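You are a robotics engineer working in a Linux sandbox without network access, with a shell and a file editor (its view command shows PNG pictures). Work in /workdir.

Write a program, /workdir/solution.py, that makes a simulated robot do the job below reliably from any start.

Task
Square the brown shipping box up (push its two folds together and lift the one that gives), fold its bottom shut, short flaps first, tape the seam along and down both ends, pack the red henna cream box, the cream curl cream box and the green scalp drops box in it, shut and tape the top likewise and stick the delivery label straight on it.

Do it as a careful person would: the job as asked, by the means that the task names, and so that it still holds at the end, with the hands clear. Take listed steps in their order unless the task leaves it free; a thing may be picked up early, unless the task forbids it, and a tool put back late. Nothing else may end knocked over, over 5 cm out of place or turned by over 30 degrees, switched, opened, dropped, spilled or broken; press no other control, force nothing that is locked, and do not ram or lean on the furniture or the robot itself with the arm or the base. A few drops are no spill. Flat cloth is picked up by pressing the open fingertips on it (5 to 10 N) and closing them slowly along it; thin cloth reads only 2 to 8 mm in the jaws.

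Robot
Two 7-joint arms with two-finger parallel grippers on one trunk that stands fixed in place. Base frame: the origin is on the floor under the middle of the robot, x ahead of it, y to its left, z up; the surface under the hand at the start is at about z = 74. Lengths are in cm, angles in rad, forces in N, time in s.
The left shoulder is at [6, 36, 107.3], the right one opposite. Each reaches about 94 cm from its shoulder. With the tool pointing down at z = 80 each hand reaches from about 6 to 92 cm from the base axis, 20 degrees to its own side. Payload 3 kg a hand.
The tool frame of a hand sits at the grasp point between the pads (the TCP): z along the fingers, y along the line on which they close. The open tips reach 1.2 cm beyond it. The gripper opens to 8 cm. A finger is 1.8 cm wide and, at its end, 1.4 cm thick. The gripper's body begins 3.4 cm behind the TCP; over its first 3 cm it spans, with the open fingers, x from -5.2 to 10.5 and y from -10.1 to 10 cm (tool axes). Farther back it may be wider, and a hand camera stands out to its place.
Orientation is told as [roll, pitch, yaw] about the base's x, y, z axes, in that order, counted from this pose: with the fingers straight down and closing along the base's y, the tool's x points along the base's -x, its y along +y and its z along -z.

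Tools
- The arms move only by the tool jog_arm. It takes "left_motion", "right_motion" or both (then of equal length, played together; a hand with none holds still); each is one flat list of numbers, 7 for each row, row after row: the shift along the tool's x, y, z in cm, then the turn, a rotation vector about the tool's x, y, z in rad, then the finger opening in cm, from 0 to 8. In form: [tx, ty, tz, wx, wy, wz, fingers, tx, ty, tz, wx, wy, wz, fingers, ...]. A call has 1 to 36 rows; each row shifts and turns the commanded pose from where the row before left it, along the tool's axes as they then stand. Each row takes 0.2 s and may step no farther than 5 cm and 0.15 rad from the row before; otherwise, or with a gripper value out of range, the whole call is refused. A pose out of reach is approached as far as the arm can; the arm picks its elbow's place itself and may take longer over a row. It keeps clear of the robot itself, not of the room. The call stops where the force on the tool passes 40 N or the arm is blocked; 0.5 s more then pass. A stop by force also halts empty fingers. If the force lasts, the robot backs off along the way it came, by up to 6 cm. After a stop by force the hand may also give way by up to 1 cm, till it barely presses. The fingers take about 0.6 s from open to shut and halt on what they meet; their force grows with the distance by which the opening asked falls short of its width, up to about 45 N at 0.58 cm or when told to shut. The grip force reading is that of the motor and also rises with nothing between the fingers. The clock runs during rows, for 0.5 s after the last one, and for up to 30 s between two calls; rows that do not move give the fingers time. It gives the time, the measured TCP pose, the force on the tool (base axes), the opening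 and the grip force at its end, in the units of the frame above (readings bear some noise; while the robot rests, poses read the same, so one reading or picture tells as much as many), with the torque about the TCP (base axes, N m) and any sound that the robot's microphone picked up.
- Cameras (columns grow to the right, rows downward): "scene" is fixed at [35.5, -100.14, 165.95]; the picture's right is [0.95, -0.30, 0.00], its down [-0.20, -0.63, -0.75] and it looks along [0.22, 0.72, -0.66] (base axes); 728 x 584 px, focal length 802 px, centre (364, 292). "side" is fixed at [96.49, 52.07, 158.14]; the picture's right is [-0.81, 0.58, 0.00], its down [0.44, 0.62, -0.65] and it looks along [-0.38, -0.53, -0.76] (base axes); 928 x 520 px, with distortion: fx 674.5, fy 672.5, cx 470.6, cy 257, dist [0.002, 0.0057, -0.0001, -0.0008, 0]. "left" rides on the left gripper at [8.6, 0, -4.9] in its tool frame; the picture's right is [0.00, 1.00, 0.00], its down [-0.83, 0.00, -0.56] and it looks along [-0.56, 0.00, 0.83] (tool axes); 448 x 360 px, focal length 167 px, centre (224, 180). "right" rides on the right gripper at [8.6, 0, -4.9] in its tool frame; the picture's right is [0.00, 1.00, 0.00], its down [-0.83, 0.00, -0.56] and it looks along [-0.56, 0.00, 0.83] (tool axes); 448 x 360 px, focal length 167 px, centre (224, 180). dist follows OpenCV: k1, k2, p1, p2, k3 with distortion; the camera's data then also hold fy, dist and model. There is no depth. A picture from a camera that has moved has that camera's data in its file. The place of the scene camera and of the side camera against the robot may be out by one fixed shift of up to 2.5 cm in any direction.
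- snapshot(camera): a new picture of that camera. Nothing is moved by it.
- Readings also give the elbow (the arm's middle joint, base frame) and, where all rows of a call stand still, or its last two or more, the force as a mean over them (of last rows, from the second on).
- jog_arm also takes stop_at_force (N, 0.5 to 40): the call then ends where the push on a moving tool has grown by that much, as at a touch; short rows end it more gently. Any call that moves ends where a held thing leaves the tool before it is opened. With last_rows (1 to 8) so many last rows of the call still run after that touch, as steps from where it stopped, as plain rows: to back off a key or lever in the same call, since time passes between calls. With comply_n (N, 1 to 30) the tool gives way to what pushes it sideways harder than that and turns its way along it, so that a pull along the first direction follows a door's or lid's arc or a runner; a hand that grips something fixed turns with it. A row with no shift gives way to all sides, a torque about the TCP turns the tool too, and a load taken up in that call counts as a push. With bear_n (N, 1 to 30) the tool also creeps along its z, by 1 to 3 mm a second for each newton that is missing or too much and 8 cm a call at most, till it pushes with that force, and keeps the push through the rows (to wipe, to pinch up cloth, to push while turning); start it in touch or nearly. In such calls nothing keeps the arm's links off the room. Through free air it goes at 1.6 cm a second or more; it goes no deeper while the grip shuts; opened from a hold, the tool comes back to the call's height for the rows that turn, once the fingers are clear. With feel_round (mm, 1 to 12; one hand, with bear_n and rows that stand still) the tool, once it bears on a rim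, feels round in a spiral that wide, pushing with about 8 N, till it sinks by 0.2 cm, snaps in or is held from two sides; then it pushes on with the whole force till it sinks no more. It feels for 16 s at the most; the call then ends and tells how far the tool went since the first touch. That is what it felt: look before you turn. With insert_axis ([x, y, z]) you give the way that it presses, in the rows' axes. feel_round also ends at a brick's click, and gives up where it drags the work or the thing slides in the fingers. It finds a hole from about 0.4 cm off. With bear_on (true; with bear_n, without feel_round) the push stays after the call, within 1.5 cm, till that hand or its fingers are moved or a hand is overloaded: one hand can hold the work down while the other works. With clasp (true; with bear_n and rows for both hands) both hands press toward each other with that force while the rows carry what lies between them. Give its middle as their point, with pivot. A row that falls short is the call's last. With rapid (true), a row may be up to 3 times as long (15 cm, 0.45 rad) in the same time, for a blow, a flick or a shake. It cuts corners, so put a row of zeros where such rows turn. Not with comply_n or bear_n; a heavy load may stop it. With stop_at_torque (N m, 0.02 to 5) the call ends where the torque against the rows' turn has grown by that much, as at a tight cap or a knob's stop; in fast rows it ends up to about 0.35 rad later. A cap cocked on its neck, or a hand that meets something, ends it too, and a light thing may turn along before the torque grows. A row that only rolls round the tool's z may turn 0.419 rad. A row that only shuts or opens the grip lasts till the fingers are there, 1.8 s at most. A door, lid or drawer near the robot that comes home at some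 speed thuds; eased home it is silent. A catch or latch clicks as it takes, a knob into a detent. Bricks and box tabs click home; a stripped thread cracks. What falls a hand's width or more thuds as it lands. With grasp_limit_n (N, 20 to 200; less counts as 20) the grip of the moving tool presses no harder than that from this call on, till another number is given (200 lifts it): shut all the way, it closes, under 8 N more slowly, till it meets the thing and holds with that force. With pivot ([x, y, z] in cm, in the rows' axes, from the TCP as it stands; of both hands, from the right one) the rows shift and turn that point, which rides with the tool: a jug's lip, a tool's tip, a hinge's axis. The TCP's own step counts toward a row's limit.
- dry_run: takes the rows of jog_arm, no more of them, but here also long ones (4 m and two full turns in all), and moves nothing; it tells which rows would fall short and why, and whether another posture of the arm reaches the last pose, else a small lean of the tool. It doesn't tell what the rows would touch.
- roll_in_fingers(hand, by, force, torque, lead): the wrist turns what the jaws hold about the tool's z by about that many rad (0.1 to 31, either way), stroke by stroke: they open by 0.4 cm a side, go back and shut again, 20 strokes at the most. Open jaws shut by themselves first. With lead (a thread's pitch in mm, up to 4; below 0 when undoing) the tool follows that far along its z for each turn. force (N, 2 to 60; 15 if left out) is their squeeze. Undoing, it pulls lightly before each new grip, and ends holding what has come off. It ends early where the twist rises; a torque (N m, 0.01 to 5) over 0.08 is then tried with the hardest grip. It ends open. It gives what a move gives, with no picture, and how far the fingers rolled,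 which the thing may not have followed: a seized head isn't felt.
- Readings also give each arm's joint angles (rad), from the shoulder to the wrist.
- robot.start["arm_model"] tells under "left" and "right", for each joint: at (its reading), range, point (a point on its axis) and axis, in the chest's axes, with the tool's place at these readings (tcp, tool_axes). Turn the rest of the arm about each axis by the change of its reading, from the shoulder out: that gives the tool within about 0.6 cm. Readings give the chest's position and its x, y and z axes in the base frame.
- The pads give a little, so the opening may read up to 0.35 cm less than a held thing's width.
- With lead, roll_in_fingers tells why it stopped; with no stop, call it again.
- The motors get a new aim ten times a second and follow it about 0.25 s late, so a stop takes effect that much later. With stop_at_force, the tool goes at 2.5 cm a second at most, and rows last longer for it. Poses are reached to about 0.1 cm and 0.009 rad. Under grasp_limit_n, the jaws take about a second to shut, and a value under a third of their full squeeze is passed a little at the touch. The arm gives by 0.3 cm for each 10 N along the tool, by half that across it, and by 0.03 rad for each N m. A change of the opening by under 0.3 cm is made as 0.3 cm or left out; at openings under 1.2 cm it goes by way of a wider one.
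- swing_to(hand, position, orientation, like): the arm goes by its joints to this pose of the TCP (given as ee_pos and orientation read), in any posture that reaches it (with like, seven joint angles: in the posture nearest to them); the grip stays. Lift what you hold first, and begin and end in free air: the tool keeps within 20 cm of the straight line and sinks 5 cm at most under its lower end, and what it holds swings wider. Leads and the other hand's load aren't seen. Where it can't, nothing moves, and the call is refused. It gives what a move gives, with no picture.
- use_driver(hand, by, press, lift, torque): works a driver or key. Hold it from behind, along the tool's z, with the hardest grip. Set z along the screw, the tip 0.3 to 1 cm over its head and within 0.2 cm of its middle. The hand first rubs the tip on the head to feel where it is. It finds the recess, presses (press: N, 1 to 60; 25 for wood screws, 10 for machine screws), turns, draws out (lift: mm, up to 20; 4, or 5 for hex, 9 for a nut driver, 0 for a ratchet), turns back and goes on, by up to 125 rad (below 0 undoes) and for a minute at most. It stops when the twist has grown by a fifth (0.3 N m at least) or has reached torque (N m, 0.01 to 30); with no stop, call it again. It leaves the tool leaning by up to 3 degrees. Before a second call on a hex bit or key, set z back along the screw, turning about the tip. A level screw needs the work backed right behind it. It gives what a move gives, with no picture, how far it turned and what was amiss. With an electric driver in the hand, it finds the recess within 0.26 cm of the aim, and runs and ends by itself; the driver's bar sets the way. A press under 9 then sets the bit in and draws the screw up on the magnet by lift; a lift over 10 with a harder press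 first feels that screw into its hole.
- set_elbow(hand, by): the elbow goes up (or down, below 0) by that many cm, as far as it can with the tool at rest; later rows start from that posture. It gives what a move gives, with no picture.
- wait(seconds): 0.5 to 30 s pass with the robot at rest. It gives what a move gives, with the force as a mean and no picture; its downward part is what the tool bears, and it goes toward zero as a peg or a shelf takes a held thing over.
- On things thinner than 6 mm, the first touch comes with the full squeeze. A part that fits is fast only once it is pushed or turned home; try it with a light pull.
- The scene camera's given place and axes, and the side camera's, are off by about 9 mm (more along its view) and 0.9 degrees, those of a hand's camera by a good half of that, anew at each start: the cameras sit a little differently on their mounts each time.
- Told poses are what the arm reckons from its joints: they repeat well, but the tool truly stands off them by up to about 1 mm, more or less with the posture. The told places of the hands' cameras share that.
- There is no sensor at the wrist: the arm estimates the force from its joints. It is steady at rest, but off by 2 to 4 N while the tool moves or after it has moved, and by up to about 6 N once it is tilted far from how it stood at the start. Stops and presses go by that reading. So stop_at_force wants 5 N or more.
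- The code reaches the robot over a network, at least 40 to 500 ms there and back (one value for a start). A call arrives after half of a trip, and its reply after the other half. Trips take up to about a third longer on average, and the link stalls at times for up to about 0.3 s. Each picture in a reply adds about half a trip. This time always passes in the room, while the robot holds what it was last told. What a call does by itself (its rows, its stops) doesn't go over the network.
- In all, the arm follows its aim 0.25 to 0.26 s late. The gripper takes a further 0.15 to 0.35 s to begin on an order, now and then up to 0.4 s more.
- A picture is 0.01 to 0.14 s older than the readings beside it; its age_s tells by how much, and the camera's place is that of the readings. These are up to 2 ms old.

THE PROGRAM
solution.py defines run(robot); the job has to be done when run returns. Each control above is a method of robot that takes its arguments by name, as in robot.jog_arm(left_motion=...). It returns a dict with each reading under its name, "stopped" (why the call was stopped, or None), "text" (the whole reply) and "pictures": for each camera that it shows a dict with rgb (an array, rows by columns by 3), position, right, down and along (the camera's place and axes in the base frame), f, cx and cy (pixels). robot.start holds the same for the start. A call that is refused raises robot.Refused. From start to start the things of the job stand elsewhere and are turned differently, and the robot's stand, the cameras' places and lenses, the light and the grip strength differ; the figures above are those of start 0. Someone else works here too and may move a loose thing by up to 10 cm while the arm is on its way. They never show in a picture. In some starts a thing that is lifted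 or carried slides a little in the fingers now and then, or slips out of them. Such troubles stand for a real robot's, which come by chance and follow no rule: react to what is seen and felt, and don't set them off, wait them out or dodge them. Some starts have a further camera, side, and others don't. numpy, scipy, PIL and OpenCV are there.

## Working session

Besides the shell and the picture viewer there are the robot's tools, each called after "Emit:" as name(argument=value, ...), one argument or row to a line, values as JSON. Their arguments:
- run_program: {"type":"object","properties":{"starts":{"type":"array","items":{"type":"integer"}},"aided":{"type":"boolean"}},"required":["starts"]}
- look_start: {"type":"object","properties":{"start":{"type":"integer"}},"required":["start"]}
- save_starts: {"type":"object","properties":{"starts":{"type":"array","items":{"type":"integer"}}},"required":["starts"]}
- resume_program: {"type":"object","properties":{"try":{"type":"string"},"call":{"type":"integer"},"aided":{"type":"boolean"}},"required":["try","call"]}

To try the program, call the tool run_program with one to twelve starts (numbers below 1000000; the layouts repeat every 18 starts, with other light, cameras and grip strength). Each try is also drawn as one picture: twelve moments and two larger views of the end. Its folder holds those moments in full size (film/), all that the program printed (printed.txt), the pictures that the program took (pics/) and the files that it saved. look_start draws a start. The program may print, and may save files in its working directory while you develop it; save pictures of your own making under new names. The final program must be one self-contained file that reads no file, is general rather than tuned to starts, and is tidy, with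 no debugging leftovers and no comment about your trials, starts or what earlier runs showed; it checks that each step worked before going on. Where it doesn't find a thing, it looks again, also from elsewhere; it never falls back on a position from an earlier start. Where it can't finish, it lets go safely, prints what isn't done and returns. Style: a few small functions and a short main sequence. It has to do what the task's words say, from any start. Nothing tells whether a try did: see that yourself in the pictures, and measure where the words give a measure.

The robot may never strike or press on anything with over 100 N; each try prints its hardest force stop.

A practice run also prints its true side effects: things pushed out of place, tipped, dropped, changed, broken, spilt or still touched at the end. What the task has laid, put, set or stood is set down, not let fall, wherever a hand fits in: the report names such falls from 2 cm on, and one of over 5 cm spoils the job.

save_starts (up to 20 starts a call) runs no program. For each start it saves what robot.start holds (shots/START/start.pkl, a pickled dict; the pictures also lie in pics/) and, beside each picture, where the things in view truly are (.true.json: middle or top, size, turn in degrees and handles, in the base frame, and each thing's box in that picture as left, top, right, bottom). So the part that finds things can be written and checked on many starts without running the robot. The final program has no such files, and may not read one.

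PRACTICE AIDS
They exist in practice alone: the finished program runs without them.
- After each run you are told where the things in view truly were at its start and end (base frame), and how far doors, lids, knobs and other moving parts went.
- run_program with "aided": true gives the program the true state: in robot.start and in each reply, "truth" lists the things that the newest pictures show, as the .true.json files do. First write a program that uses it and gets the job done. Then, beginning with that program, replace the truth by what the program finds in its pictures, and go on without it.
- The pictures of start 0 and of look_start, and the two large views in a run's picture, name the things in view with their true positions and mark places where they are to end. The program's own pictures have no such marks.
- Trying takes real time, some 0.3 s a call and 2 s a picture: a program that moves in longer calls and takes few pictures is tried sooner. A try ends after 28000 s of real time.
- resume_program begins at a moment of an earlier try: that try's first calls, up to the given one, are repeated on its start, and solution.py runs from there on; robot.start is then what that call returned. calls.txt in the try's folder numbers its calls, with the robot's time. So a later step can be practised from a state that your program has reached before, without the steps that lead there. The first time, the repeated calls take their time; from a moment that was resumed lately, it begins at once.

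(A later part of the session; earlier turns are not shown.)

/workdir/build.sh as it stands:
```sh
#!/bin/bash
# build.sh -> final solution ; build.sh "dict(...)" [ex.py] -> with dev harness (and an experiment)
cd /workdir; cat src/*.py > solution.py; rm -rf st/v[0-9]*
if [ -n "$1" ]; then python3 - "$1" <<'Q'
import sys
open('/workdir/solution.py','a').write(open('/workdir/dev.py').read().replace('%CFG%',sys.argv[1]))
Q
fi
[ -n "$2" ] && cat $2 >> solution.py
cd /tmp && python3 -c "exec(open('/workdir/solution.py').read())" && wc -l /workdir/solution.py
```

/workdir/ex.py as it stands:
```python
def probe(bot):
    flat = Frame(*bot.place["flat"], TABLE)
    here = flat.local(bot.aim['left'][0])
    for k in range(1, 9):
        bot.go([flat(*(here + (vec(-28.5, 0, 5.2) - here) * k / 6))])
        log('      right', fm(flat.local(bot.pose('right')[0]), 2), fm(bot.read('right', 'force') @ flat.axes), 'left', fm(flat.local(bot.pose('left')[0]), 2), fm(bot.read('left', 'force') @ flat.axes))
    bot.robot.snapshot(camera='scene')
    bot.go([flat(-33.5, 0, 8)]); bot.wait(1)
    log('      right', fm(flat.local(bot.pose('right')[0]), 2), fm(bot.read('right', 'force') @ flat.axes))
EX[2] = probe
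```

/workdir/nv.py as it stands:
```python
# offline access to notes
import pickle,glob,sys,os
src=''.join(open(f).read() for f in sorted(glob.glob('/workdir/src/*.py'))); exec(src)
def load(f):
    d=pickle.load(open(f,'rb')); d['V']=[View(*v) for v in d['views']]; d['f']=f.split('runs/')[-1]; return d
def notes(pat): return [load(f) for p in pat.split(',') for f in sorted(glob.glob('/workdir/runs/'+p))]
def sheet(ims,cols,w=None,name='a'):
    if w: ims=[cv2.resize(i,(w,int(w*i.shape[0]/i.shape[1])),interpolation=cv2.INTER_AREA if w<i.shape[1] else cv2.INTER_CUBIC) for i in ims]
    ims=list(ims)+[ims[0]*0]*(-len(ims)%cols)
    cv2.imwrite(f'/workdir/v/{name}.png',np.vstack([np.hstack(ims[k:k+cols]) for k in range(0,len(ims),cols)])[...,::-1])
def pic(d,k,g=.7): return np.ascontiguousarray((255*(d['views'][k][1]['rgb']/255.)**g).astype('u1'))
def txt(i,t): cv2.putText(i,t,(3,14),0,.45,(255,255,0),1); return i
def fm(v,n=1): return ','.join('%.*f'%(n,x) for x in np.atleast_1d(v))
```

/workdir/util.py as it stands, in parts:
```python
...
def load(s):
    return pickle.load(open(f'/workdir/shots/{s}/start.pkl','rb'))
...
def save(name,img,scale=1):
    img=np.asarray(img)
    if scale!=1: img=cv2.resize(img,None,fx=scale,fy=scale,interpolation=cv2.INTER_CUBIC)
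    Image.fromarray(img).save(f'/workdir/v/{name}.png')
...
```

Emit:
run_program(
  starts=[200,201,202,203,204,205],
)

```text
start 200: the program ran to its end; ended at 883 s after 434 calls; force stops 1, the hardest at 40 N; side effects: none; picture: runs/099_start200/film.png
truly, at the start (base frame, cm): brown shipping box middle [70.6, -16.3, 74.2], turned -79.0 degrees; red henna cream box middle [55.9, 2.2, 75.8], turned -84.0 degrees; brown shipping box inside top [66.2, -17.2, 82.8], turned -79.0 degrees; cream curl cream box middle [44.5, 21.7, 75.9], turned -123.0 degrees; green scalp drops box middle [70.7, 22.1, 75.8], turned 92.0 degrees; delivery label middle [80.2, 10.6, 81.5], turned -77.0 degrees; brown shipping box front bottom flap middle [61.4, -18.1, 74.2], turned to 0.0 degrees (shut 90.0, open 0.0); brown shipping box left bottom flap middle [61.1, -14.6, 74.9], turned to 0.0 degrees (shut 90.0, open 0.0); brown shipping box left wall middle [69.9, -12.9, 74.9], turned to 2.0 degrees (shut 90.0, open 0.0); brown shipping box back bottom flap middle [64.5, -34.8, 75.2], turned to 0.0 degrees (shut 90.0, open 0.0); brown shipping box back wall middle [73.8, -33.0, 75.2], turned to 178.0 degrees (shut 90.0, open 0.0); brown shipping box right bottom flap middle [65.6, -38.1, 74.5], turned to -0.0 degrees (shut 90.0, open 0.0); brown shipping box left top flap middle [78.7, -11.2, 74.9], turned to 0.0 degrees (shut 90.0, open 0.0); brown shipping box right wall middle [74.4, -36.5, 74.5], turned to 2.0 degrees (shut 90.0, open 0.0); brown shipping box front top flap middle [79.8, -14.6, 74.2], turned to 0.0 degrees (shut 90.0, open 0.0); brown shipping box back top flap middle [83.0, -31.2, 75.2], turned to 0.0 degrees (shut 90.0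, open 0.0)
truly, at the end (base frame, cm): brown shipping box middle [60.2, -22.9, 79.2], turned -149.0 degrees; red henna cream box middle [55.6, -15.1, 80.1], turned -149.0 degrees; brown shipping box inside top [55.8, -15.4, 74.8], turned -149.0 degrees; cream curl cream box middle [57.4, -14.1, 76.5], turned -150.0 degrees; green scalp drops box middle [53.0, -16.8, 76.4], turned -149.0 degrees; delivery label middle [57.7, -18.9, 84.5], turned -59.0 degrees; red tape gun middle [53.0, -48.9, 76.9], turned -13.0 degrees; brown shipping box right top flap middle [48.9, -19.4, 83.9], turned to 90.0 degrees (shut 90.0, open 0.0); brown shipping box front top flap middle [58.0, -19.2, 84.3], turned to 90.2 degrees (shut 90.0, open 0.0); brown shipping box right wall middle [45.2, -21.7, 79.2], turned to 89.4 degrees (shut 90.0, open 0.0); brown shipping box back top flap middle [53.4, -11.7, 84.3], turned to 90.2 degrees (shut 90.0, open 0.0); brown shipping box right bottom flap middle [48.9, -19.4, 74.5], turned to 89.7 degrees (shut 90.0, open 0.0); brown shipping box back wall middle [51.2, -8.0, 79.2], turned to 90.6 degrees (shut 90.0, open 0.0)
truly, parts that move: brown shipping box front bottom flap turns from 90 (shut) to 0 (open) degrees: 0 at the start, -4.3 to 90.3 on the way, 90 at the end; brown shipping box left bottom flap turns from 90 (shut) to 0 (open) degrees: 0 at the start, 0 to 146.6 on the way, 89.7 at the end; brown shipping box left wall turns from 90 (shut) to 0 (open) degrees: 2 at the start, 2 to 100.5 on the way, 89.4 at the end; brown shipping box back bottom flap turns from 90 (shut) to 0 (open) degrees: 0 at the start, -7.5 to 90.5 on the way, 90 at the end; brown shipping box back wall turns from 90 (shut) to 0 (open) degrees: 178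 at the start, 79.5 to 178 on the way, 90.6 at the end; brown shipping box right bottom flap turns from 90 (shut) to 0 (open) degrees: -0 at the start, -0 to 145.7 on the way, 89.7 at the end; brown shipping box left top flap turns from 90 (shut) to 0 (open) degrees: 0 at the start, 0 to 145.4 on the way, 90 at the end; brown shipping box right wall turns from 90 (shut) to 0 (open) degrees: 2 at the start, 2 to 100.5 on the way, 89.4 at the end
trouble: stopped in row 1 (left hand): the force on the tool passed its limit at 40 N (the readings are from after the stop); the commanded pose is now the measured one

start 201: the program ran to its end; ended at 868 s after 431 calls; force stops 0; side effects: none; picture: runs/099_start201/film.png
truly, at the start (base frame, cm): brown shipping box middle [62.7, -14.7, 74.2], turned -169.0 degrees; red henna cream box middle [58.5, 1.8, 75.8], turned -82.0 degrees; brown shipping box inside top [61.9, -10.3, 82.8], turned -169.0 degrees; cream curl cream box middle [47.7, 14.0, 75.9], turned 38.0 degrees; green scalp drops box middle [67.9, 13.2, 75.8], turned 25.0 degrees; delivery label middle [77.9, 1.1, 81.5], turned -84.0 degrees; brown shipping box back top flap middle [47.9, -27.2, 75.2], turned to 0.0 degrees (shut 90.0, open 0.0); brown shipping box back wall middle [46.1, -18.0, 75.2], turned to 178.0 degrees (shut 90.0, open 0.0); brown shipping box right top flap middle [44.4, -27.5, 74.5], turned to -0.0 degrees (shut 90.0, open 0.0); brown shipping box front top flap middle [64.5, -23.9, 74.2], turned to 0.0 degrees (shut 90.0, open 0.0); brown shipping box left top flap middle [67.9, -22.9, 74.9], turned to 0.0 degrees (shut 90.0, open 0.0); brown shipping box left wall middle [66.2, -14.0, 74.9],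 turned to 2.0 degrees (shut 90.0, open 0.0); brown shipping box back bottom flap middle [44.3, -8.8, 75.2], turned to 0.0 degrees (shut 90.0, open 0.0); brown shipping box right bottom flap middle [40.9, -9.8, 74.5], turned to -0.0 degrees (shut 90.0, open 0.0); brown shipping box front bottom flap middle [61.0, -5.5, 74.2], turned to 0.0 degrees (shut 90.0, open 0.0); brown shipping box left bottom flap middle [64.5, -5.2, 74.9], turned to 0.0 degrees (shut 90.0, open 0.0)
truly, at the end (base frame, cm): brown shipping box middle [55.0, -27.9, 79.2], turned -171.0 degrees; red henna cream box middle [53.5, -19.3, 80.1], turned -170.0 degrees; brown shipping box inside top [53.7, -19.4, 74.8], turned -171.0 degrees; cream curl cream box middle [55.8, -18.9, 76.5], turned 9.0 degrees; green scalp drops box middle [50.5, -19.9, 76.4], turned 9.0 degrees; delivery label middle [54.1, -23.5, 84.5], turned -81.0 degrees; brown shipping box front top flap middle [54.4, -23.7, 84.3], turned to 90.2 degrees (shut 90.0, open 0.0); brown shipping box right top flap middle [45.7, -20.5, 83.9], turned to 89.9 degrees (shut 90.0, open 0.0); brown shipping box right wall middle [41.5, -21.3, 79.2], turned to 88.7 degrees (shut 90.0, open 0.0); brown shipping box left top flap middle [61.3, -18.2, 83.9], turned to 89.9 degrees (shut 90.0, open 0.0); brown shipping box back top flap middle [52.6, -15.1, 84.3], turned to 90.1 degrees (shut 90.0, open 0.0); brown shipping box front bottom flap middle [54.4, -23.7, 74.2], turned to 90.0 degrees (shut 90.0, open 0.0); brown shipping box right bottom flap middle [45.7, -20.5, 74.5], turned to 89.7 degrees (shut 90.0, open 0.0)
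truly, parts that move: brown shipping box back top flap turns from 90 (shut) to 0 (open) degrees: 0 at the start, -2.4 to 90.2 on the way, 90.1 at the end; brown shipping box back wall turns from 90 (shut) to 0 (open) degrees: 178 at the start, 81.1 to 178 on the way, 91.3 at the end; brown shipping box right top flap turns from 90 (shut) to 0 (open) degrees: -0 at the start, -0 to 147.1 on the way, 89.9 at the end; brown shipping box front top flap turns from 90 (shut) to 0 (open) degrees: 0 at the start, -0.4 to 90.3 on the way, 90.2 at the end; brown shipping box left top flap turns from 90 (shut) to 0 (open) degrees: 0 at the start, 0 to 148 on the way, 89.9 at the end; brown shipping box left wall turns from 90 (shut) to 0 (open) degrees: 2 at the start, 2 to 98.9 on the way, 88.7 at the end; brown shipping box back bottom flap turns from 90 (shut) to 0 (open) degrees: 0 at the start, -6.1 to 90.4 on the way, 90 at the end; brown shipping box right bottom flap turns from 90 (shut) to 0 (open) degrees: -0 at the start, -0 to 144.1 on the way, 89.7 at the end

start 202: the program ran to its end; ended at 1652 s after 743 calls; force stops 0; side effects: none; picture: runs/099_start202/film.png
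truly, at the start (base frame, cm): brown shipping box middle [52.5, -19.5, 74.2], turned -83.0 degrees; red henna cream box middle [68.3, -2.9, 75.8], turned -109.0 degrees; brown shipping box inside top [48.1, -20.1, 82.8], turned -83.0 degrees; cream curl cream box middle [67.8, 8.6, 75.9], turned -68.0 degrees; green scalp drops box middle [67.1, 22.6, 75.8], turned -128.0 degrees; delivery label middle [82.6, -3.8, 81.5], turned -72.0 degrees; brown shipping box back wall middle [54.7, -36.4, 75.2], turned to 178.0 degrees (shut 90.0, open 0.0); brown shipping box back top flap middle [64.0, -35.2, 75.2], turned to 0.0 degrees (shut 90.0, open 0.0); brown shipping box right wall middle [55.1, -39.9, 74.5], turned to 2.0 degrees (shut 90.0, open 0.0); brown shipping box right top flap middle [64.0, -38.7, 74.5], turned to -0.0 degrees (shut 90.0, open 0.0); brown shipping box back bottom flap middle [45.4, -37.5, 75.2], turned to 0.0 degrees (shut 90.0, open 0.0); brown shipping box right bottom flap middle [46.2, -41.0, 74.5], turned to -0.0 degrees (shut 90.0, open 0.0); brown shipping box front top flap middle [61.8, -18.3, 74.2], turned to 0.0 degrees (shut 90.0, open 0.0); brown shipping box left wall middle [52.1, -16.0, 74.9], turned to 2.0 degrees (shut 90.0, open 0.0); brown shipping box left top flap middle [61.0, -14.9, 74.9], turned to 0.0 degrees (shut 90.0, open 0.0); brown shipping box front bottom flap middle [43.2, -20.7, 74.2], turned to 0.0 degrees (shut 90.0, open 0.0)
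truly, at the end (base frame, cm): brown shipping box middle [51.4, -25.4, 79.2], turned -162.0 degrees; red henna cream box middle [48.5, -17.0, 80.1], turned -160.0 degrees; brown shipping box inside top [48.6, -17.2, 74.8], turned -162.0 degrees; cream curl cream box middle [50.5, -16.1, 76.5], turned 16.0 degrees; green scalp drops box middle [45.5, -18.0, 76.4], turned -162.0 degrees; delivery label middle [50.0, -20.8, 84.5], turned -72.0 degrees; brown shipping box front top flap middle [50.0, -21.3, 84.3], turned to 90.2 degrees (shut 90.0, open 0.0); red tape gun middle [59.9, -63.3, 76.9], turned 18.0 degrees; brown shipping box right top flap middle [40.9, -19.6, 83.9], turned to 89.9 degrees (shut 90.0, open 0.0); brown shipping box right wall middle [36.9, -21.1, 79.2], turned to 88.6 degrees (shut 90.0, open 0.0); brown shipping box left top flap middle [55.9, -14.8, 83.9], turned to 89.9 degrees (shut 90.0, open 0.0); brown shipping box back top flap middle [46.9, -13.2, 84.3], turned to 90.2 degrees (shut 90.0, open 0.0); brown shipping box front bottom flap middle [50.0, -21.3, 74.2], turned to 90.0 degrees (shut 90.0, open 0.0); brown shipping box back wall middle [45.5, -9.1, 79.2], turned to 91.4 degrees (shut 90.0, open 0.0)
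truly, parts that move: brown shipping box back wall turns from 90 (shut) to 0 (open) degrees: 178 at the start, 80.7 to 178 on the way, 91.4 at the end; brown shipping box back top flap turns from 90 (shut) to 0 (open) degrees: 0 at the start, -0.1 to 90.3 on the way, 90.2 at the end; brown shipping box right wall turns from 90 (shut) to 0 (open) degrees: 2 at the start, 2 to 99.3 on the way, 88.6 at the end; brown shipping box right top flap turns from 90 (shut) to 0 (open) degrees: -0 at the start, -0 to 146.8 on the way, 89.9 at the end; brown shipping box back bottom flap turns from 90 (shut) to 0 (open) degrees: 0 at the start, -7.2 to 90.4 on the way, 90 at the end; brown shipping box right bottom flap turns from 90 (shut) to 0 (open) degrees: -0 at the start, -0 to 146.5 on the way, 89.7 at the end; brown shipping box front top flap turns from 90 (shut) to 0 (open) degrees: 0 at the start, -0.2 to 90.3 on the way, 90.2 at the end; brown shipping box left wall turns from 90 (shut) to 0 (open) degrees: 2 at the start, 2 to 99.3 on the way, 88.6 at the end
trouble: the gun slipped out of the hand
trouble: the gun slipped out of the hand
trouble: the gun slipped out of the hand
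trouble: the gun slipped out of the hand
trouble: the gun slipped out of the hand

start 203: the program ran to its end; ended at 724 s after 382 calls; force stops 0; side effects: none; picture: runs/099_start203/film.png
truly, at the start (base frame, cm): brown shipping box middle [61.1, -17.3, 74.2], turned -90.0 degrees; red henna cream box middle [50.0, 9.5, 75.8], turned 6.0 degrees; brown shipping box inside top [56.6, -17.3, 82.8], turned -90.0 degrees; cream curl cream box middle [69.6, 15.2, 75.9], turned 118.0 degrees; green scalp drops box middle [64.3, 30.7, 75.8], turned 115.0 degrees; delivery label middle [85.9, 1.9, 81.5], turned -88.0 degrees; brown shipping box back wall middle [61.2, -34.3, 75.2], turned to 178.0 degrees (shut 90.0, open 0.0); brown shipping box back bottom flap middle [51.8, -34.4, 75.2], turned to 0.0 degrees (shut 90.0, open 0.0); brown shipping box front bottom flap middle [51.7, -17.4, 74.2], turned to 0.0 degrees (shut 90.0, open 0.0); brown shipping box left wall middle [61.0, -13.8, 74.9], turned to 2.0 degrees (shut 90.0, open 0.0); brown shipping box left bottom flap middle [52.0, -13.9, 74.9], turned to 0.0 degrees (shut 90.0, open 0.0); brown shipping box right wall middle [61.2, -37.8, 74.5], turned to 2.0 degrees (shut 90.0, open 0.0); brown shipping box right bottom flap middle [52.2, -37.9, 74.5], turned to -0.0 degrees (shut 90.0, open 0.0); brown shipping box back top flap middle [70.6, -34.2, 75.2], turned to 0.0 degrees (shut 90.0, open 0.0); brown shipping box front top flap middle [70.5, -17.2, 74.2], turned to 0.0 degrees (shut 90.0, open 0.0); brown shipping box left top flap middle [70.0, -13.7, 74.9], turned to 0.0 degrees (shut 90.0, open 0.0)
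truly, at the end (base frame, cm): brown shipping box middle [58.7, -23.2, 79.2], turned -151.0 degrees; red henna cream box middle [54.6, -15.4, 80.1], turned 30.0 degrees; brown shipping box inside top [54.5, -15.6, 74.8], turned -151.0 degrees; cream curl cream box middle [56.3, -14.2, 76.5], turned -154.0 degrees; green scalp drops box middle [52.0, -17.0, 76.4], turned -151.0 degrees; delivery label middle [56.3, -19.2, 84.5], turned -60.0 degrees; brown shipping box right top flap middle [47.5, -19.5, 83.9], turned to 90.0 degrees (shut 90.0, open 0.0); brown shipping box front top flap middle [56.6, -19.5, 84.3], turned to 90.2 degrees (shut 90.0, open 0.0); brown shipping box right wall middle [43.8, -21.6, 79.2], turned to 89.4 degrees (shut 90.0, open 0.0); brown shipping box back top flap middle [52.2, -11.9, 84.3], turned to 90.2 degrees (shut 90.0, open 0.0); brown shipping box right bottom flap middle [47.5, -19.5, 74.5], turned to 89.7 degrees (shut 90.0, open 0.0); brown shipping box back wall middle [50.2, -8.1, 79.2], turned to 90.6 degrees (shut 90.0, open 0.0)
truly, parts that move: brown shipping box back wall turns from 90 (shut) to 0 (open) degrees: 178 at the start, 80.5 to 178 on the way, 90.6 at the end; brown shipping box back bottom flap turns from 90 (shut) to 0 (open) degrees: 0 at the start, -7 to 90.4 on the way, 90 at the end; brown shipping box front bottom flap turns from 90 (shut) to 0 (open) degrees: 0 at the start, -4.4 to 90.2 on the way, 90 at the end; brown shipping box left wall turns from 90 (shut) to 0 (open) degrees: 2 at the start, 2 to 99.5 on the way, 89.4 at the end; brown shipping box left bottom flap turns from 90 (shut) to 0 (open) degrees: 0 at the start, 0 to 147.2 on the way, 89.7 at the end; brown shipping box right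 wall turns from 90 (shut) to 0 (open) degrees: 2 at the start, 2 to 99.5 on the way, 89.4 at the end; brown shipping box right bottom flap turns from 90 (shut) to 0 (open) degrees: -0 at the start, -0 to 146.6 on the way, 89.7 at the end; brown shipping box back top flap turns from 90 (shut) to 0 (open) degrees: 0 at the start, -0.8 to 90.3 on the way, 90.2 at the end

start 204: the program ran to its end; ended at 852 s after 415 calls; force stops 0; side effects: none; picture: runs/099_start204/film.png
truly, at the start (base frame, cm): red henna cream box middle [67.5, -5.2, 75.8], turned -112.0 degrees; brown shipping box inside top [73.9, -28.3, 82.8], turned 165.0 degrees; cream curl cream box middle [52.9, 6.6, 75.9], turned 174.0 degrees; green scalp drops box middle [58.5, 23.1, 75.8], turned 142.0 degrees; delivery label middle [80.2, 2.7, 81.5], turned -93.0 degrees; brown shipping box back wall middle [56.4, -28.3, 75.2], turned to 178.0 degrees (shut 90.0, open 0.0); brown shipping box back top flap middle [54.0, -37.4, 75.2], turned to 0.0 degrees (shut 90.0, open 0.0); brown shipping box right top flap middle [50.7, -36.1, 74.5], turned to -0.0 degrees (shut 90.0, open 0.0); brown shipping box back bottom flap middle [58.7, -19.2, 75.2], turned to 0.0 degrees (shut 90.0, open 0.0); brown shipping box right bottom flap middle [55.2, -18.7, 74.5], turned to -0.0 degrees (shut 90.0, open 0.0); brown shipping box front top flap middle [70.4, -41.7, 74.2], turned to 0.0 degrees (shut 90.0, open 0.0); label feeder middle [82.8, 2.6, 77.7], turned -93.0 degrees; brown shipping box left wall middle [76.2, -33.5, 74.9], turned to 2.0 degrees (shut 90.0, open 0.0); brown shipping box front bottom flap middle [75.2, -23.5, 74.2], turned to 0.0 degrees (shut 90.0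, open 0.0); brown shipping box left top flap middle [73.9, -42.2, 74.9], turned to 0.0 degrees (shut 90.0, open 0.0); brown shipping box left bottom flap middle [78.5, -24.8, 74.9], turned to 0.0 degrees (shut 90.0, open 0.0)
truly, at the end (base frame, cm): brown shipping box middle [57.2, -24.4, 79.2], turned -165.0 degrees; red henna cream box middle [55.0, -15.8, 80.1], turned 16.0 degrees; brown shipping box inside top [55.0, -16.0, 74.8], turned -165.0 degrees; cream curl cream box middle [57.0, -15.1, 76.5], turned -167.0 degrees; green scalp drops box middle [52.0, -16.7, 76.4], turned -165.0 degrees; delivery label middle [55.9, -20.0, 84.5], turned -75.0 degrees; brown shipping box front top flap middle [56.1, -20.2, 84.3], turned to 90.2 degrees (shut 90.0, open 0.0); brown shipping box right top flap middle [47.2, -18.0, 83.9], turned to 89.9 degrees (shut 90.0, open 0.0); brown shipping box right wall middle [43.1, -19.1, 79.2], turned to 88.6 degrees (shut 90.0, open 0.0); red tape gun middle [71.7, -58.3, 76.9], turned 32.0 degrees; brown shipping box back top flap middle [53.6, -11.9, 84.3], turned to 90.2 degrees (shut 90.0, open 0.0); brown shipping box back wall middle [52.5, -7.7, 79.2], turned to 91.4 degrees (shut 90.0, open 0.0); brown shipping box left top flap middle [62.5, -14.2, 83.9], turned to 89.9 degrees (shut 90.0, open 0.0); brown shipping box front bottom flap middle [56.1, -20.2, 74.2], turned to 90.0 degrees (shut 90.0, open 0.0)
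truly, parts that move: brown shipping box back wall turns from 90 (shut) to 0 (open) degrees: 178 at the start, 80 to 178 on the way, 91.4 at the end; brown shipping box back top flap turns from 90 (shut) to 0 (open) degrees: 0 at the start, -1.1 to 90.3 on the way, 90.2 at the end; brown shipping box right top flap turns from 90 (shut) to 0 (open) degrees: -0 at the start, -0 to 149 on the way, 89.9 at the end; brown shipping box back bottom flap turns from 90 (shut) to 0 (open) degrees: 0 at the start, -7.5 to 90.5 on the way, 90 at the end; brown shipping box right bottom flap turns from 90 (shut) to 0 (open) degrees: -0 at the start, -0 to 147.1 on the way, 89.9 at the end; brown shipping box front top flap turns from 90 (shut) to 0 (open) degrees: 0 at the start, 0 to 90.3 on the way, 90.2 at the end; brown shipping box left wall turns from 90 (shut) to 0 (open) degrees: 2 at the start, 2 to 100 on the way, 88.6 at the end; brown shipping box front bottom flap turns from 90 (shut) to 0 (open) degrees: 0 at the start, -4.3 to 90.4 on the way, 90 at the end

start 205: the program ran to its end; ended at 1024 s after 472 calls; force stops 0; side effects: none; picture: runs/099_start205/film.png
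truly, at the start (base frame, cm): brown shipping box middle [58.0, -11.7, 74.2], turned -120.0 degrees; red henna cream box middle [53.9, 8.2, 75.8], turned 96.0 degrees; brown shipping box inside top [54.2, -9.5, 82.8], turned -120.0 degrees; cream curl cream box middle [59.2, 17.8, 75.9], turned -92.0 degrees; green scalp drops box middle [68.5, 31.5, 75.8], turned 96.0 degrees; delivery label middle [73.6, 16.7, 81.5], turned -66.0 degrees; brown shipping box left top flap middle [67.6, -13.1, 74.9], turned to 0.0 degrees (shut 90.0, open 0.0); brown shipping box front top flap middle [66.2, -16.3, 74.2], turned to 0.0 degrees (shut 90.0, open 0.0); brown shipping box left wall middle [59.8, -8.6, 74.9], turned to 2.0 degrees (shut 90.0, open 0.0); brown shipping box back top flap middle [57.7, -31.1, 75.2], turned to 0.0 degrees (shut 90.0, open 0.0); brown shipping box back wall middle [49.6, -26.4, 75.2], turned to 178.0 degrees (shut 90.0, open 0.0); brown shipping box left bottom flap middle [52.0, -4.2, 74.9], turned to 0.0 degrees (shut 90.0, open 0.0); brown shipping box front bottom flap middle [49.9, -7.0, 74.2], turned to 0.0 degrees (shut 90.0, open 0.0); brown shipping box right top flap middle [55.6, -33.9, 74.5], turned to -0.0 degrees (shut 90.0, open 0.0); brown shipping box right wall middle [47.8, -29.5, 74.5], turned to 2.0 degrees (shut 90.0, open 0.0); brown shipping box back bottom flap middle [41.4, -21.7, 75.2], turned to 0.0 degrees (shut 90.0, open 0.0)
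truly, at the end (base frame, cm): brown shipping box middle [59.8, -23.1, 79.2], turned -151.0 degrees; red henna cream box middle [55.4, -15.2, 80.1], turned 30.0 degrees; brown shipping box inside top [55.5, -15.6, 74.8], turned -151.0 degrees; cream curl cream box middle [57.3, -14.0, 76.5], turned -152.0 degrees; green scalp drops box middle [53.0, -17.0, 76.4], turned -152.0 degrees; delivery label middle [57.6, -19.2, 84.5], turned -60.0 degrees; red tape gun middle [56.7, -57.0, 76.9], turned 31.0 degrees; brown shipping box right top flap middle [48.6, -19.4, 83.9], turned to 89.9 degrees (shut 90.0, open 0.0); brown shipping box front top flap middle [57.7, -19.4, 84.3], turned to 90.2 degrees (shut 90.0, open 0.0); brown shipping box right wall middle [44.8, -21.6, 79.2], turned to 89.3 degrees (shut 90.0, open 0.0); label feeder middle [75.9, 17.8, 77.7], turned -66.0 degrees; brown shipping box back top flap middle [53.2, -11.9, 84.3], turned to 90.2 degrees (shut 90.0, open 0.0); brown shipping box back wall middle [51.1, -8.1, 79.2], turned to 90.7 degrees (shut 90.0, open 0.0)
truly, parts that move: brown shipping box left top flap turns from 90 (shut) to 0 (open) degrees: 0 at the start, -1.3 to 146.5 on the way, 89.9 at the end; brown shipping box front top flap turns from 90 (shut) to 0 (open) degrees: 0 at the start, -0.1 to 90.3 on the way, 90.2 at the end; brown shipping box left wall turns from 90 (shut) to 0 (open) degrees: 2 at the start, 2 to 100.2 on the way, 89.3 at the end; brown shipping box back top flap turns from 90 (shut) to 0 (open) degrees: 0 at the start, -2.5 to 90.2 on the way, 90.2 at the end; brown shipping box back wall turns from 90 (shut) to 0 (open) degrees: 178 at the start, 79.8 to 178 on the way, 90.7 at the end; brown shipping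 box left bottom flap turns from 90 (shut) to 0 (open) degrees: 0 at the start, 0 to 143.3 on the way, 89.7 at the end; brown shipping box front bottom flap turns from 90 (shut) to 0 (open) degrees: 0 at the start, -4.1 to 90.1 on the way, 90 at the end; brown shipping box right top flap turns from 90 (shut) to 0 (open) degrees: -0 at the start, -0 to 144.8 on the way, 89.9 at the end
trouble: the gun slipped out of the hand
```

View /workdir/runs/099_start200/film.png

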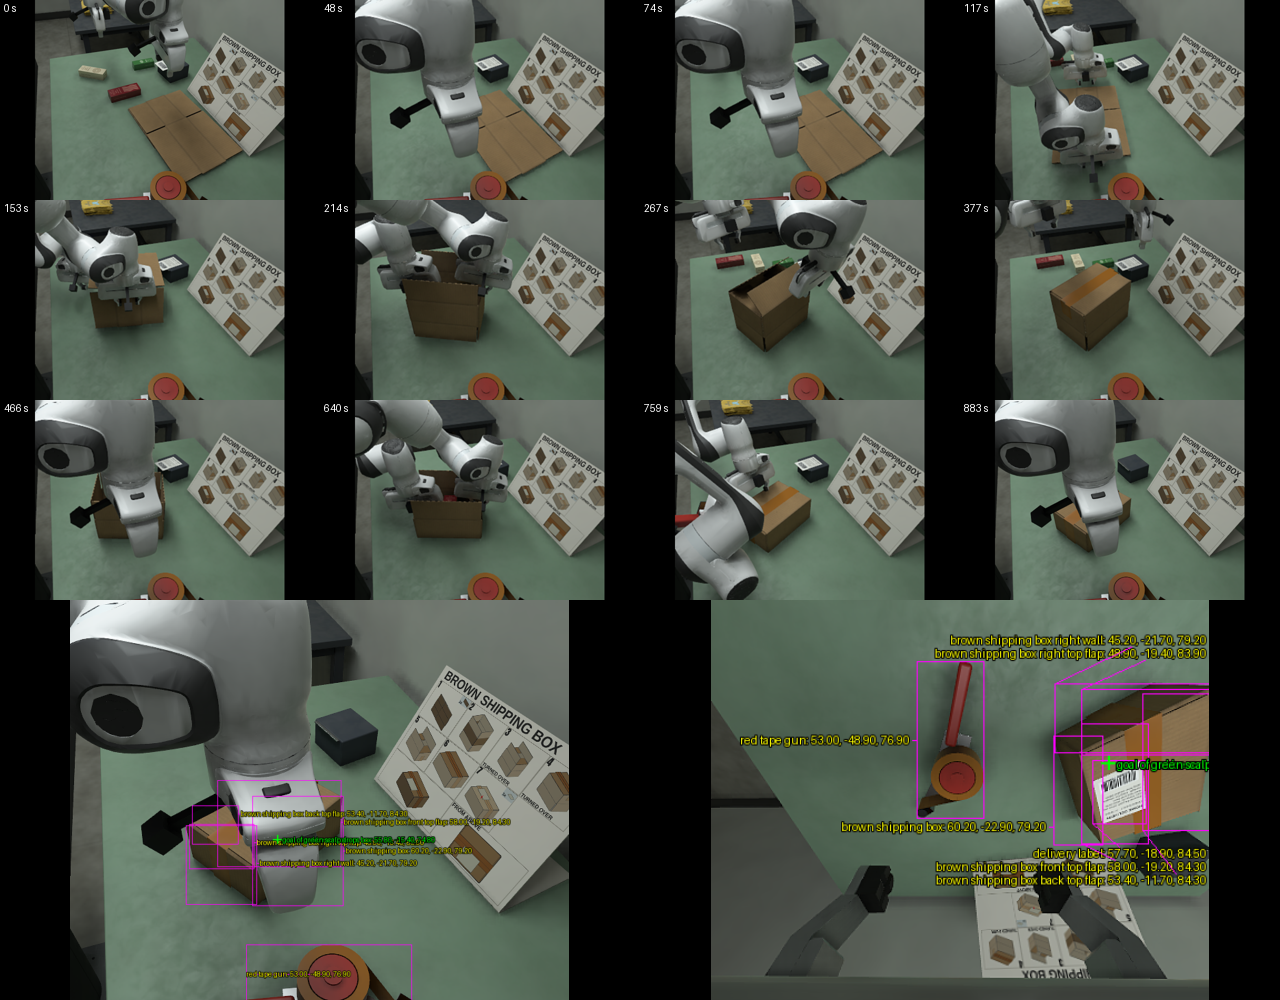

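```bash
cd /workdir; ls runs/099_start200 runs/099_start200/film; grep -n -i "stop\|heard" runs/099_start200/calls.txt | cut -c1-250 | head -40; head -c 600 runs/099_start200/calls.txt; cat tw.py
```

```text
runs/099_start200:
calls.txt
film
film.png
pics
printed.txt
solution.py

runs/099_start200/film:
00_0s.png
01_48s.png
02_74s.png
03_117s.png
04_153s.png
05_214s.png
06_267s.png
07_377s.png
08_466s.png
09_640s.png
10_759s.png
11_883s.png
1 2.4 s jog_arm
2 2.6 s snapshot
3 2.8 s snapshot
4 5.6 s jog_arm
5 5.8 s snapshot
6 6.1 s snapshot
7 9.0 s jog_arm
8 9.3 s snapshot
9 9.6 s snapshot
10 12.8 s jog_arm
11 13.0 s snapshot
12 13.3 s snapshot
13 16.1 s jog_arm
14 16.2 s snapshot
15 16.5 s snapshot
16 29.5 s jog_arm
17 30.4 s jog_arm
18 34.7 s jog_arm
19 34.9 s snapshot
20 36.6 s jog_arm
21 36.8 s snapshot
22 38.1 s jog_arm
23 40.6 s jog_arm
24 42.9 s jog_arm
25 44.6 s jog_arm
26 45.5 s jog_arm
27 48.4 s jog_arm
28 50.7 s jog_arm
29 52.4 s jog_arm
30 54.1 s jog_arm
31 54.3 s snapshot
32 55.5 s jog_arm
33 56.4 s jog_arm
34 59.5 s jexec(open('nv.py').read())
import json
from PIL import Image
for d in sorted(glob.glob('runs/'+sys.argv[1]+'_*')):
    A=open(d+'/log.txt').read().split('\n')
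    L=[(k,l) for k,l in enumerate(A) if ' snap ' in l and l.startswith('#') and 'heard' not in l]
    P=sorted(glob.glob(d+'/pics/*.png')); P=P[len(P)-len(L):]
    out=[]
    for (k,l),f in zip(L,P):
        if 'is_taped' not in l: continue
        b=[x for x in A[:k] if x.startswith('    box')][-1].split(); rim=float(b[1]); pose=[float(v) for v in b[2].split(',')]
        box=Frame(*pose[:3],rim); c=json.load(open(f[:-3]+'json')); im=np.array(Image.open(f).convert('RGB')).astype(float)+1
        def pr(p):
            q=box.world(p)-c['position']; return np.stack([c['cx']+c['f']*(q@c['right'])/(q@c['along']),c['cy']+c['f']*(q@c['down'])/(q@c['along'])],-1)
        x=-12.4 if 'left' in l else 12.4; Y=np.log(im[...,0]/im[...,2]); Z=-np.arange(.5,9.6,.5)
        s=lambda y:np.mean([map_coordinates(Y,pr(block((x,),(y+e,),Z)).T[::-1],order=1) for e in(-1,0,1)],0)
        v=s(0)-(s(5)+s(-5))/2
        out.append(('near ' if x<0 else 'far ')+''.join('#' if a>.2 else '+' if a>.1 else '.' for a in v))
    print(d[5:].ljust(14),' | '.join(out))
```

```bash
cd /workdir && ls runs/099_start200/pics | tail -12; cat runs/099_start200/pics/$(ls runs/099_start200/pics | grep json | tail -1); cat > proof.py <<'E'
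"""proof.py RUN: one row per start: bottom seam/near/far, packed, top seam/near/far, label"""
import sys, glob, json, numpy as np
from PIL import Image, ImageDraw
rows=[]
for d in sorted(glob.glob('/workdir/runs/'+sys.argv[1]+'_*')):
    if len(sys.argv)>2 and d.split('start')[-1] not in sys.argv[2:]: continue
    P=sorted(glob.glob(d+'/pics/*.png')); C=[json.load(open(p[:-3]+'json')) for p in P]
    def at(z,cam,tol=.7): return [k for k,(p,c) in enumerate(zip(P,C)) if cam in p and abs(c['position'][2]-z)<tol]
    def ends(z):
        L,R=at(z,'left'),at(z,'right'); K=[k for k in L if k+1 in R and np.dot(C[k]['along'][:2],C[k+1]['along'][:2])<0 and abs(C[k]['along'][2]-C[k+1]['along'][2])<.03 and C[k]['along'][2]<-.8 and C[k]['along'][0]<-.3 or k+1 in R and C[k]['along'][0]>.4 and C[k+1]['along'][0]<-.4]
        return [K[-1]-1,K[-1],K[-1]+1] if K else [None]*3
    pk=at(84.25+13+4.9,'left',.6)
    top=ends(84.25+14+4.9); pk=[k for k in pk if top[0] is None or k<top[0]]
    K=ends(92.65+14+4.9)+[pk[-1] if pk else None]+top+[len(P)-1]
    row=Image.new('RGB',(8*224,180))
    for i,k in enumerate(K):
        if k is not None: row.paste(Image.open(P[k]).convert('RGB').crop((74,10,374,250)).resize((224,180)),(i*224,0))
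    ImageDraw.Draw(row).text((3,3),d.split('_')[-1],fill='yellow'); rows.append(row)
S=Image.new('RGB',(8*224,180*len(rows)))
for i,r in enumerate(rows): S.paste(r,(0,180*i))
S.save('/workdir/proof.png')
E
python3 proof.py 099
```

```text
443_left.json
443_left.png
444_right.json
444_right.png
449_left.json
449_left.png
454_left.json
454_left.png
463_right.json
463_right.png
480_right.json
480_right.png
{"position": [50.47, -23.18, 98.25], "right": [-0.515, 0.8572, 0.0033], "down": [0.7089, 0.4238, 0.5638], "along": [0.4819, 0.2927, -0.8258], "f": 167.0, "cx": 224.0, "cy": 180.0, "age_s": 0.037}
```

View /workdir/proof.png

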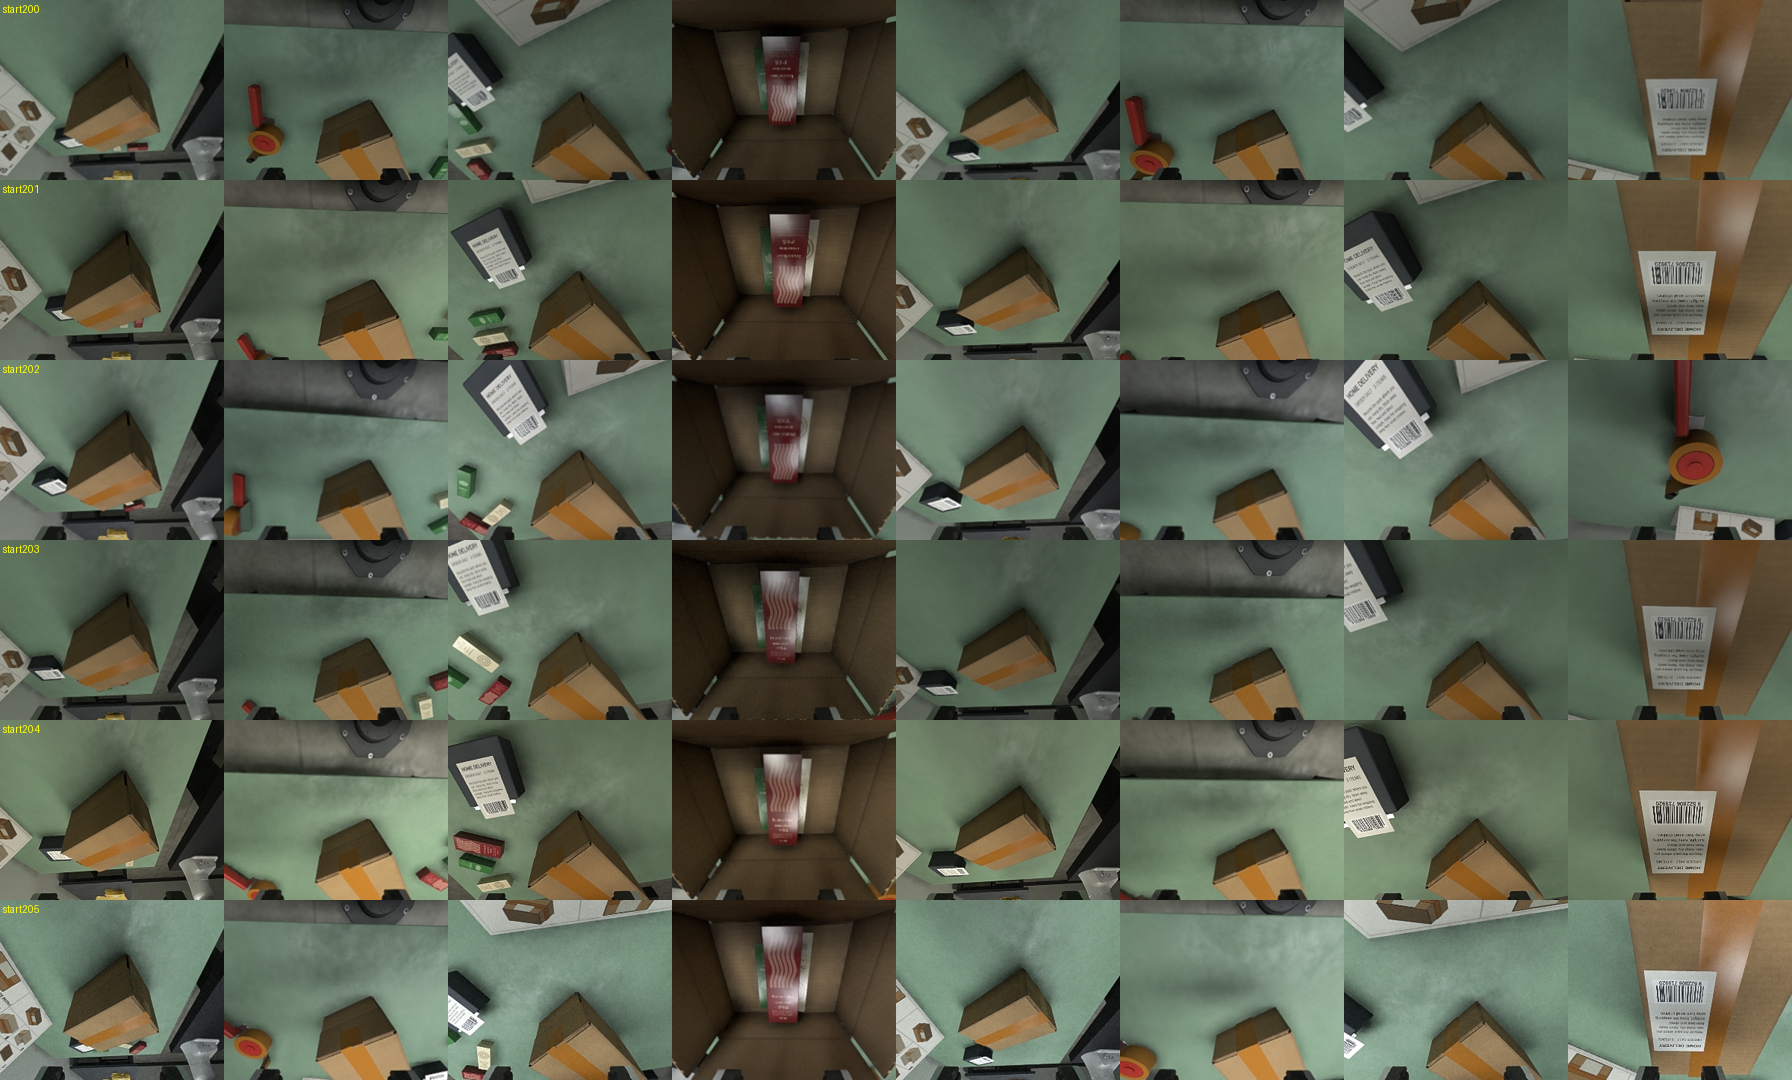

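```bash
cd /workdir && cp solution.py bak/final_099.py && ./build.sh "dict()"
```

```text
1533 /workdir/solution.py
```

Emit:
run_program(
  starts=[200,202],
  aided=true,
)

```text
start 200: the program ran to its end; ended at 951 s after 462 calls; force stops 0; side effects: none; picture: runs/100_start200/film.png
truly, at the start (base frame, cm): brown shipping box middle [70.6, -16.3, 74.2], turned -79.0 degrees; red henna cream box middle [55.9, 2.2, 75.8], turned -84.0 degrees; brown shipping box inside top [66.2, -17.2, 82.8], turned -79.0 degrees; cream curl cream box middle [44.5, 21.7, 75.9], turned -123.0 degrees; green scalp drops box middle [70.7, 22.1, 75.8], turned 92.0 degrees; delivery label middle [80.2, 10.6, 81.5], turned -77.0 degrees; brown shipping box front bottom flap middle [61.4, -18.1, 74.2], turned to 0.0 degrees (shut 90.0, open 0.0); brown shipping box left bottom flap middle [61.1, -14.6, 74.9], turned to 0.0 degrees (shut 90.0, open 0.0); brown shipping box left wall middle [69.9, -12.9, 74.9], turned to 2.0 degrees (shut 90.0, open 0.0); brown shipping box back bottom flap middle [64.5, -34.8, 75.2], turned to 0.0 degrees (shut 90.0, open 0.0); brown shipping box back wall middle [73.8, -33.0, 75.2], turned to 178.0 degrees (shut 90.0, open 0.0); brown shipping box right bottom flap middle [65.6, -38.1, 74.5], turned to -0.0 degrees (shut 90.0, open 0.0); brown shipping box left top flap middle [78.7, -11.2, 74.9], turned to 0.0 degrees (shut 90.0, open 0.0); brown shipping box right wall middle [74.4, -36.5, 74.5], turned to 2.0 degrees (shut 90.0, open 0.0); brown shipping box front top flap middle [79.8, -14.6, 74.2], turned to 0.0 degrees (shut 90.0, open 0.0); brown shipping box back top flap middle [83.0, -31.2, 75.2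], turned to 0.0 degrees (shut 90.0, open 0.0)
truly, at the end (base frame, cm): brown shipping box middle [58.5, -23.0, 79.2], turned -150.0 degrees; red henna cream box middle [54.0, -15.5, 80.1], turned -149.0 degrees; brown shipping box inside top [54.2, -15.5, 74.8], turned -150.0 degrees; cream curl cream box middle [56.0, -14.2, 76.5], turned -150.0 degrees; green scalp drops box middle [51.4, -17.1, 76.4], turned -151.0 degrees; delivery label middle [56.4, -18.7, 84.5], turned -60.0 degrees; red tape gun middle [53.5, -49.1, 76.9], turned -14.0 degrees; brown shipping box right top flap middle [47.3, -19.5, 83.9], turned to 90.0 degrees (shut 90.0, open 0.0); brown shipping box front top flap middle [56.4, -19.3, 84.3], turned to 90.2 degrees (shut 90.0, open 0.0); brown shipping box right wall middle [43.6, -21.7, 79.2], turned to 89.3 degrees (shut 90.0, open 0.0); brown shipping box back top flap middle [51.8, -11.8, 84.3], turned to 90.2 degrees (shut 90.0, open 0.0); brown shipping box back wall middle [49.7, -8.1, 79.2], turned to 90.7 degrees (shut 90.0, open 0.0); brown shipping box right bottom flap middle [47.3, -19.5, 74.5], turned to 89.7 degrees (shut 90.0, open 0.0)
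truly, parts that move: brown shipping box front bottom flap turns from 90 (shut) to 0 (open) degrees: 0 at the start, -4.4 to 90.2 on the way, 90 at the end; brown shipping box left bottom flap turns from 90 (shut) to 0 (open) degrees: 0 at the start, 0 to 144.9 on the way, 89.7 at the end; brown shipping box left wall turns from 90 (shut) to 0 (open) degrees: 2 at the start, 2 to 100.4 on the way, 89.3 at the end; brown shipping box back bottom flap turns from 90 (shut) to 0 (open) degrees: 0 at the start, -7.4 to 90.3 on the way, 90 at the end; brown shipping box back wall turns from 90 (shut) to 0 (open) degrees: 178 at the start, 79.6 to 178 on the way, 90.7 at the end; brown shipping box right bottom flap turns from 90 (shut) to 0 (open) degrees: -0 at the start, -0 to 145.9 on the way, 89.7 at the end; brown shipping box left top flap turns from 90 (shut) to 0 (open) degrees: 0 at the start, 0 to 146.3 on the way, 90 at the end; brown shipping box right wall turns from 90 (shut) to 0 (open) degrees: 2 at the start, 2 to 100.4 on the way, 89.3 at the end
step 5 call 144 trouble: the gun slipped out of the hand
done 462 951.0

start 202: the program ran to its end; ended at 1155 s after 550 calls; force stops 0; side effects: none; picture: runs/100_start202/film.png
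truly, at the start (base frame, cm): brown shipping box middle [52.5, -19.5, 74.2], turned -83.0 degrees; red henna cream box middle [68.3, -2.9, 75.8], turned -109.0 degrees; brown shipping box inside top [48.1, -20.1, 82.8], turned -83.0 degrees; cream curl cream box middle [67.8, 8.6, 75.9], turned -68.0 degrees; green scalp drops box middle [67.1, 22.6, 75.8], turned -128.0 degrees; delivery label middle [82.6, -3.8, 81.5], turned -72.0 degrees; brown shipping box back wall middle [54.7, -36.4, 75.2], turned to 178.0 degrees (shut 90.0, open 0.0); brown shipping box back top flap middle [64.0, -35.2, 75.2], turned to 0.0 degrees (shut 90.0, open 0.0); brown shipping box right wall middle [55.1, -39.9, 74.5], turned to 2.0 degrees (shut 90.0, open 0.0); brown shipping box right top flap middle [64.0, -38.7, 74.5], turned to -0.0 degrees (shut 90.0, open 0.0); brown shipping box back bottom flap middle [45.4, -37.5, 75.2], turned to 0.0 degrees (shut 90.0, open 0.0); brown shipping box right bottom flap middle [46.2, -41.0, 74.5], turned to -0.0 degrees (shut 90.0, open 0.0); brown shipping box front top flap middle [61.8, -18.3, 74.2], turned to 0.0 degrees (shut 90.0, open 0.0); brown shipping box left wall middle [52.1, -16.0, 74.9], turned to 2.0 degrees (shut 90.0, open 0.0); brown shipping box left top flap middle [61.0, -14.9, 74.9], turned to 0.0 degrees (shut 90.0, open 0.0); brown shipping box front bottom flap middle [43.2, -20.7, 74.2], turned to 0.0 degrees (shut 90.0, open 0.0)
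truly, at the end (base frame, cm): brown shipping box middle [51.9, -25.4, 79.2], turned -161.0 degrees; red henna cream box middle [48.9, -17.0, 80.1], turned -159.0 degrees; brown shipping box inside top [49.0, -17.2, 74.8], turned -161.0 degrees; cream curl cream box middle [51.0, -16.1, 76.5], turned 18.0 degrees; green scalp drops box middle [46.0, -18.1, 76.4], turned -160.0 degrees; delivery label middle [50.5, -21.0, 84.5], turned -70.0 degrees; brown shipping box front top flap middle [50.5, -21.3, 84.3], turned to 90.2 degrees (shut 90.0, open 0.0); red tape gun middle [60.0, -63.2, 76.9], turned 18.0 degrees; brown shipping box right top flap middle [41.4, -19.8, 83.9], turned to 89.9 degrees (shut 90.0, open 0.0); brown shipping box right wall middle [37.4, -21.3, 79.2], turned to 88.6 degrees (shut 90.0, open 0.0); brown shipping box left top flap middle [56.3, -14.7, 83.9], turned to 89.9 degrees (shut 90.0, open 0.0); brown shipping box back top flap middle [47.2, -13.2, 84.3], turned to 90.2 degrees (shut 90.0, open 0.0); brown shipping box front bottom flap middle [50.5, -21.3, 74.2], turned to 90.0 degrees (shut 90.0, open 0.0); brown shipping box back wall middle [45.8, -9.1, 79.2], turned to 91.4 degrees (shut 90.0, open 0.0)
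truly, parts that move: brown shipping box back wall turns from 90 (shut) to 0 (open) degrees: 178 at the start, 80.2 to 178 on the way, 91.4 at the end; brown shipping box back top flap turns from 90 (shut) to 0 (open) degrees: 0 at the start, -1.5 to 90.3 on the way, 90.2 at the end; brown shipping box right wall turns from 90 (shut) to 0 (open) degrees: 2 at the start, 2 to 99.8 on the way, 88.6 at the end; brown shipping box right top flap turns from 90 (shut) to 0 (open) degrees: -0 at the start, -0 to 146.8 on the way, 89.9 at the end; brown shipping box back bottom flap turns from 90 (shut) to 0 (open) degrees: 0 at the start, -7.6 to 90.6 on the way, 90 at the end; brown shipping box right bottom flap turns from 90 (shut) to 0 (open) degrees: -0 at the start, -0 to 148.1 on the way, 90 at the end; brown shipping box front top flap turns from 90 (shut) to 0 (open) degrees: 0 at the start, -0.7 to 90.3 on the way, 90.2 at the end; brown shipping box left wall turns from 90 (shut) to 0 (open) degrees: 2 at the start, 2 to 99.8 on the way, 88.6 at the end
step 1 call 25 trouble: the cream slipped out of the hand
step 1 call 55 trouble: the cream carton was not gripped
step 5 call 217 trouble: the gun slipped out of the hand
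step 8 call 349 trouble: the cream slipped out of the hand
done 550 1154.9
```

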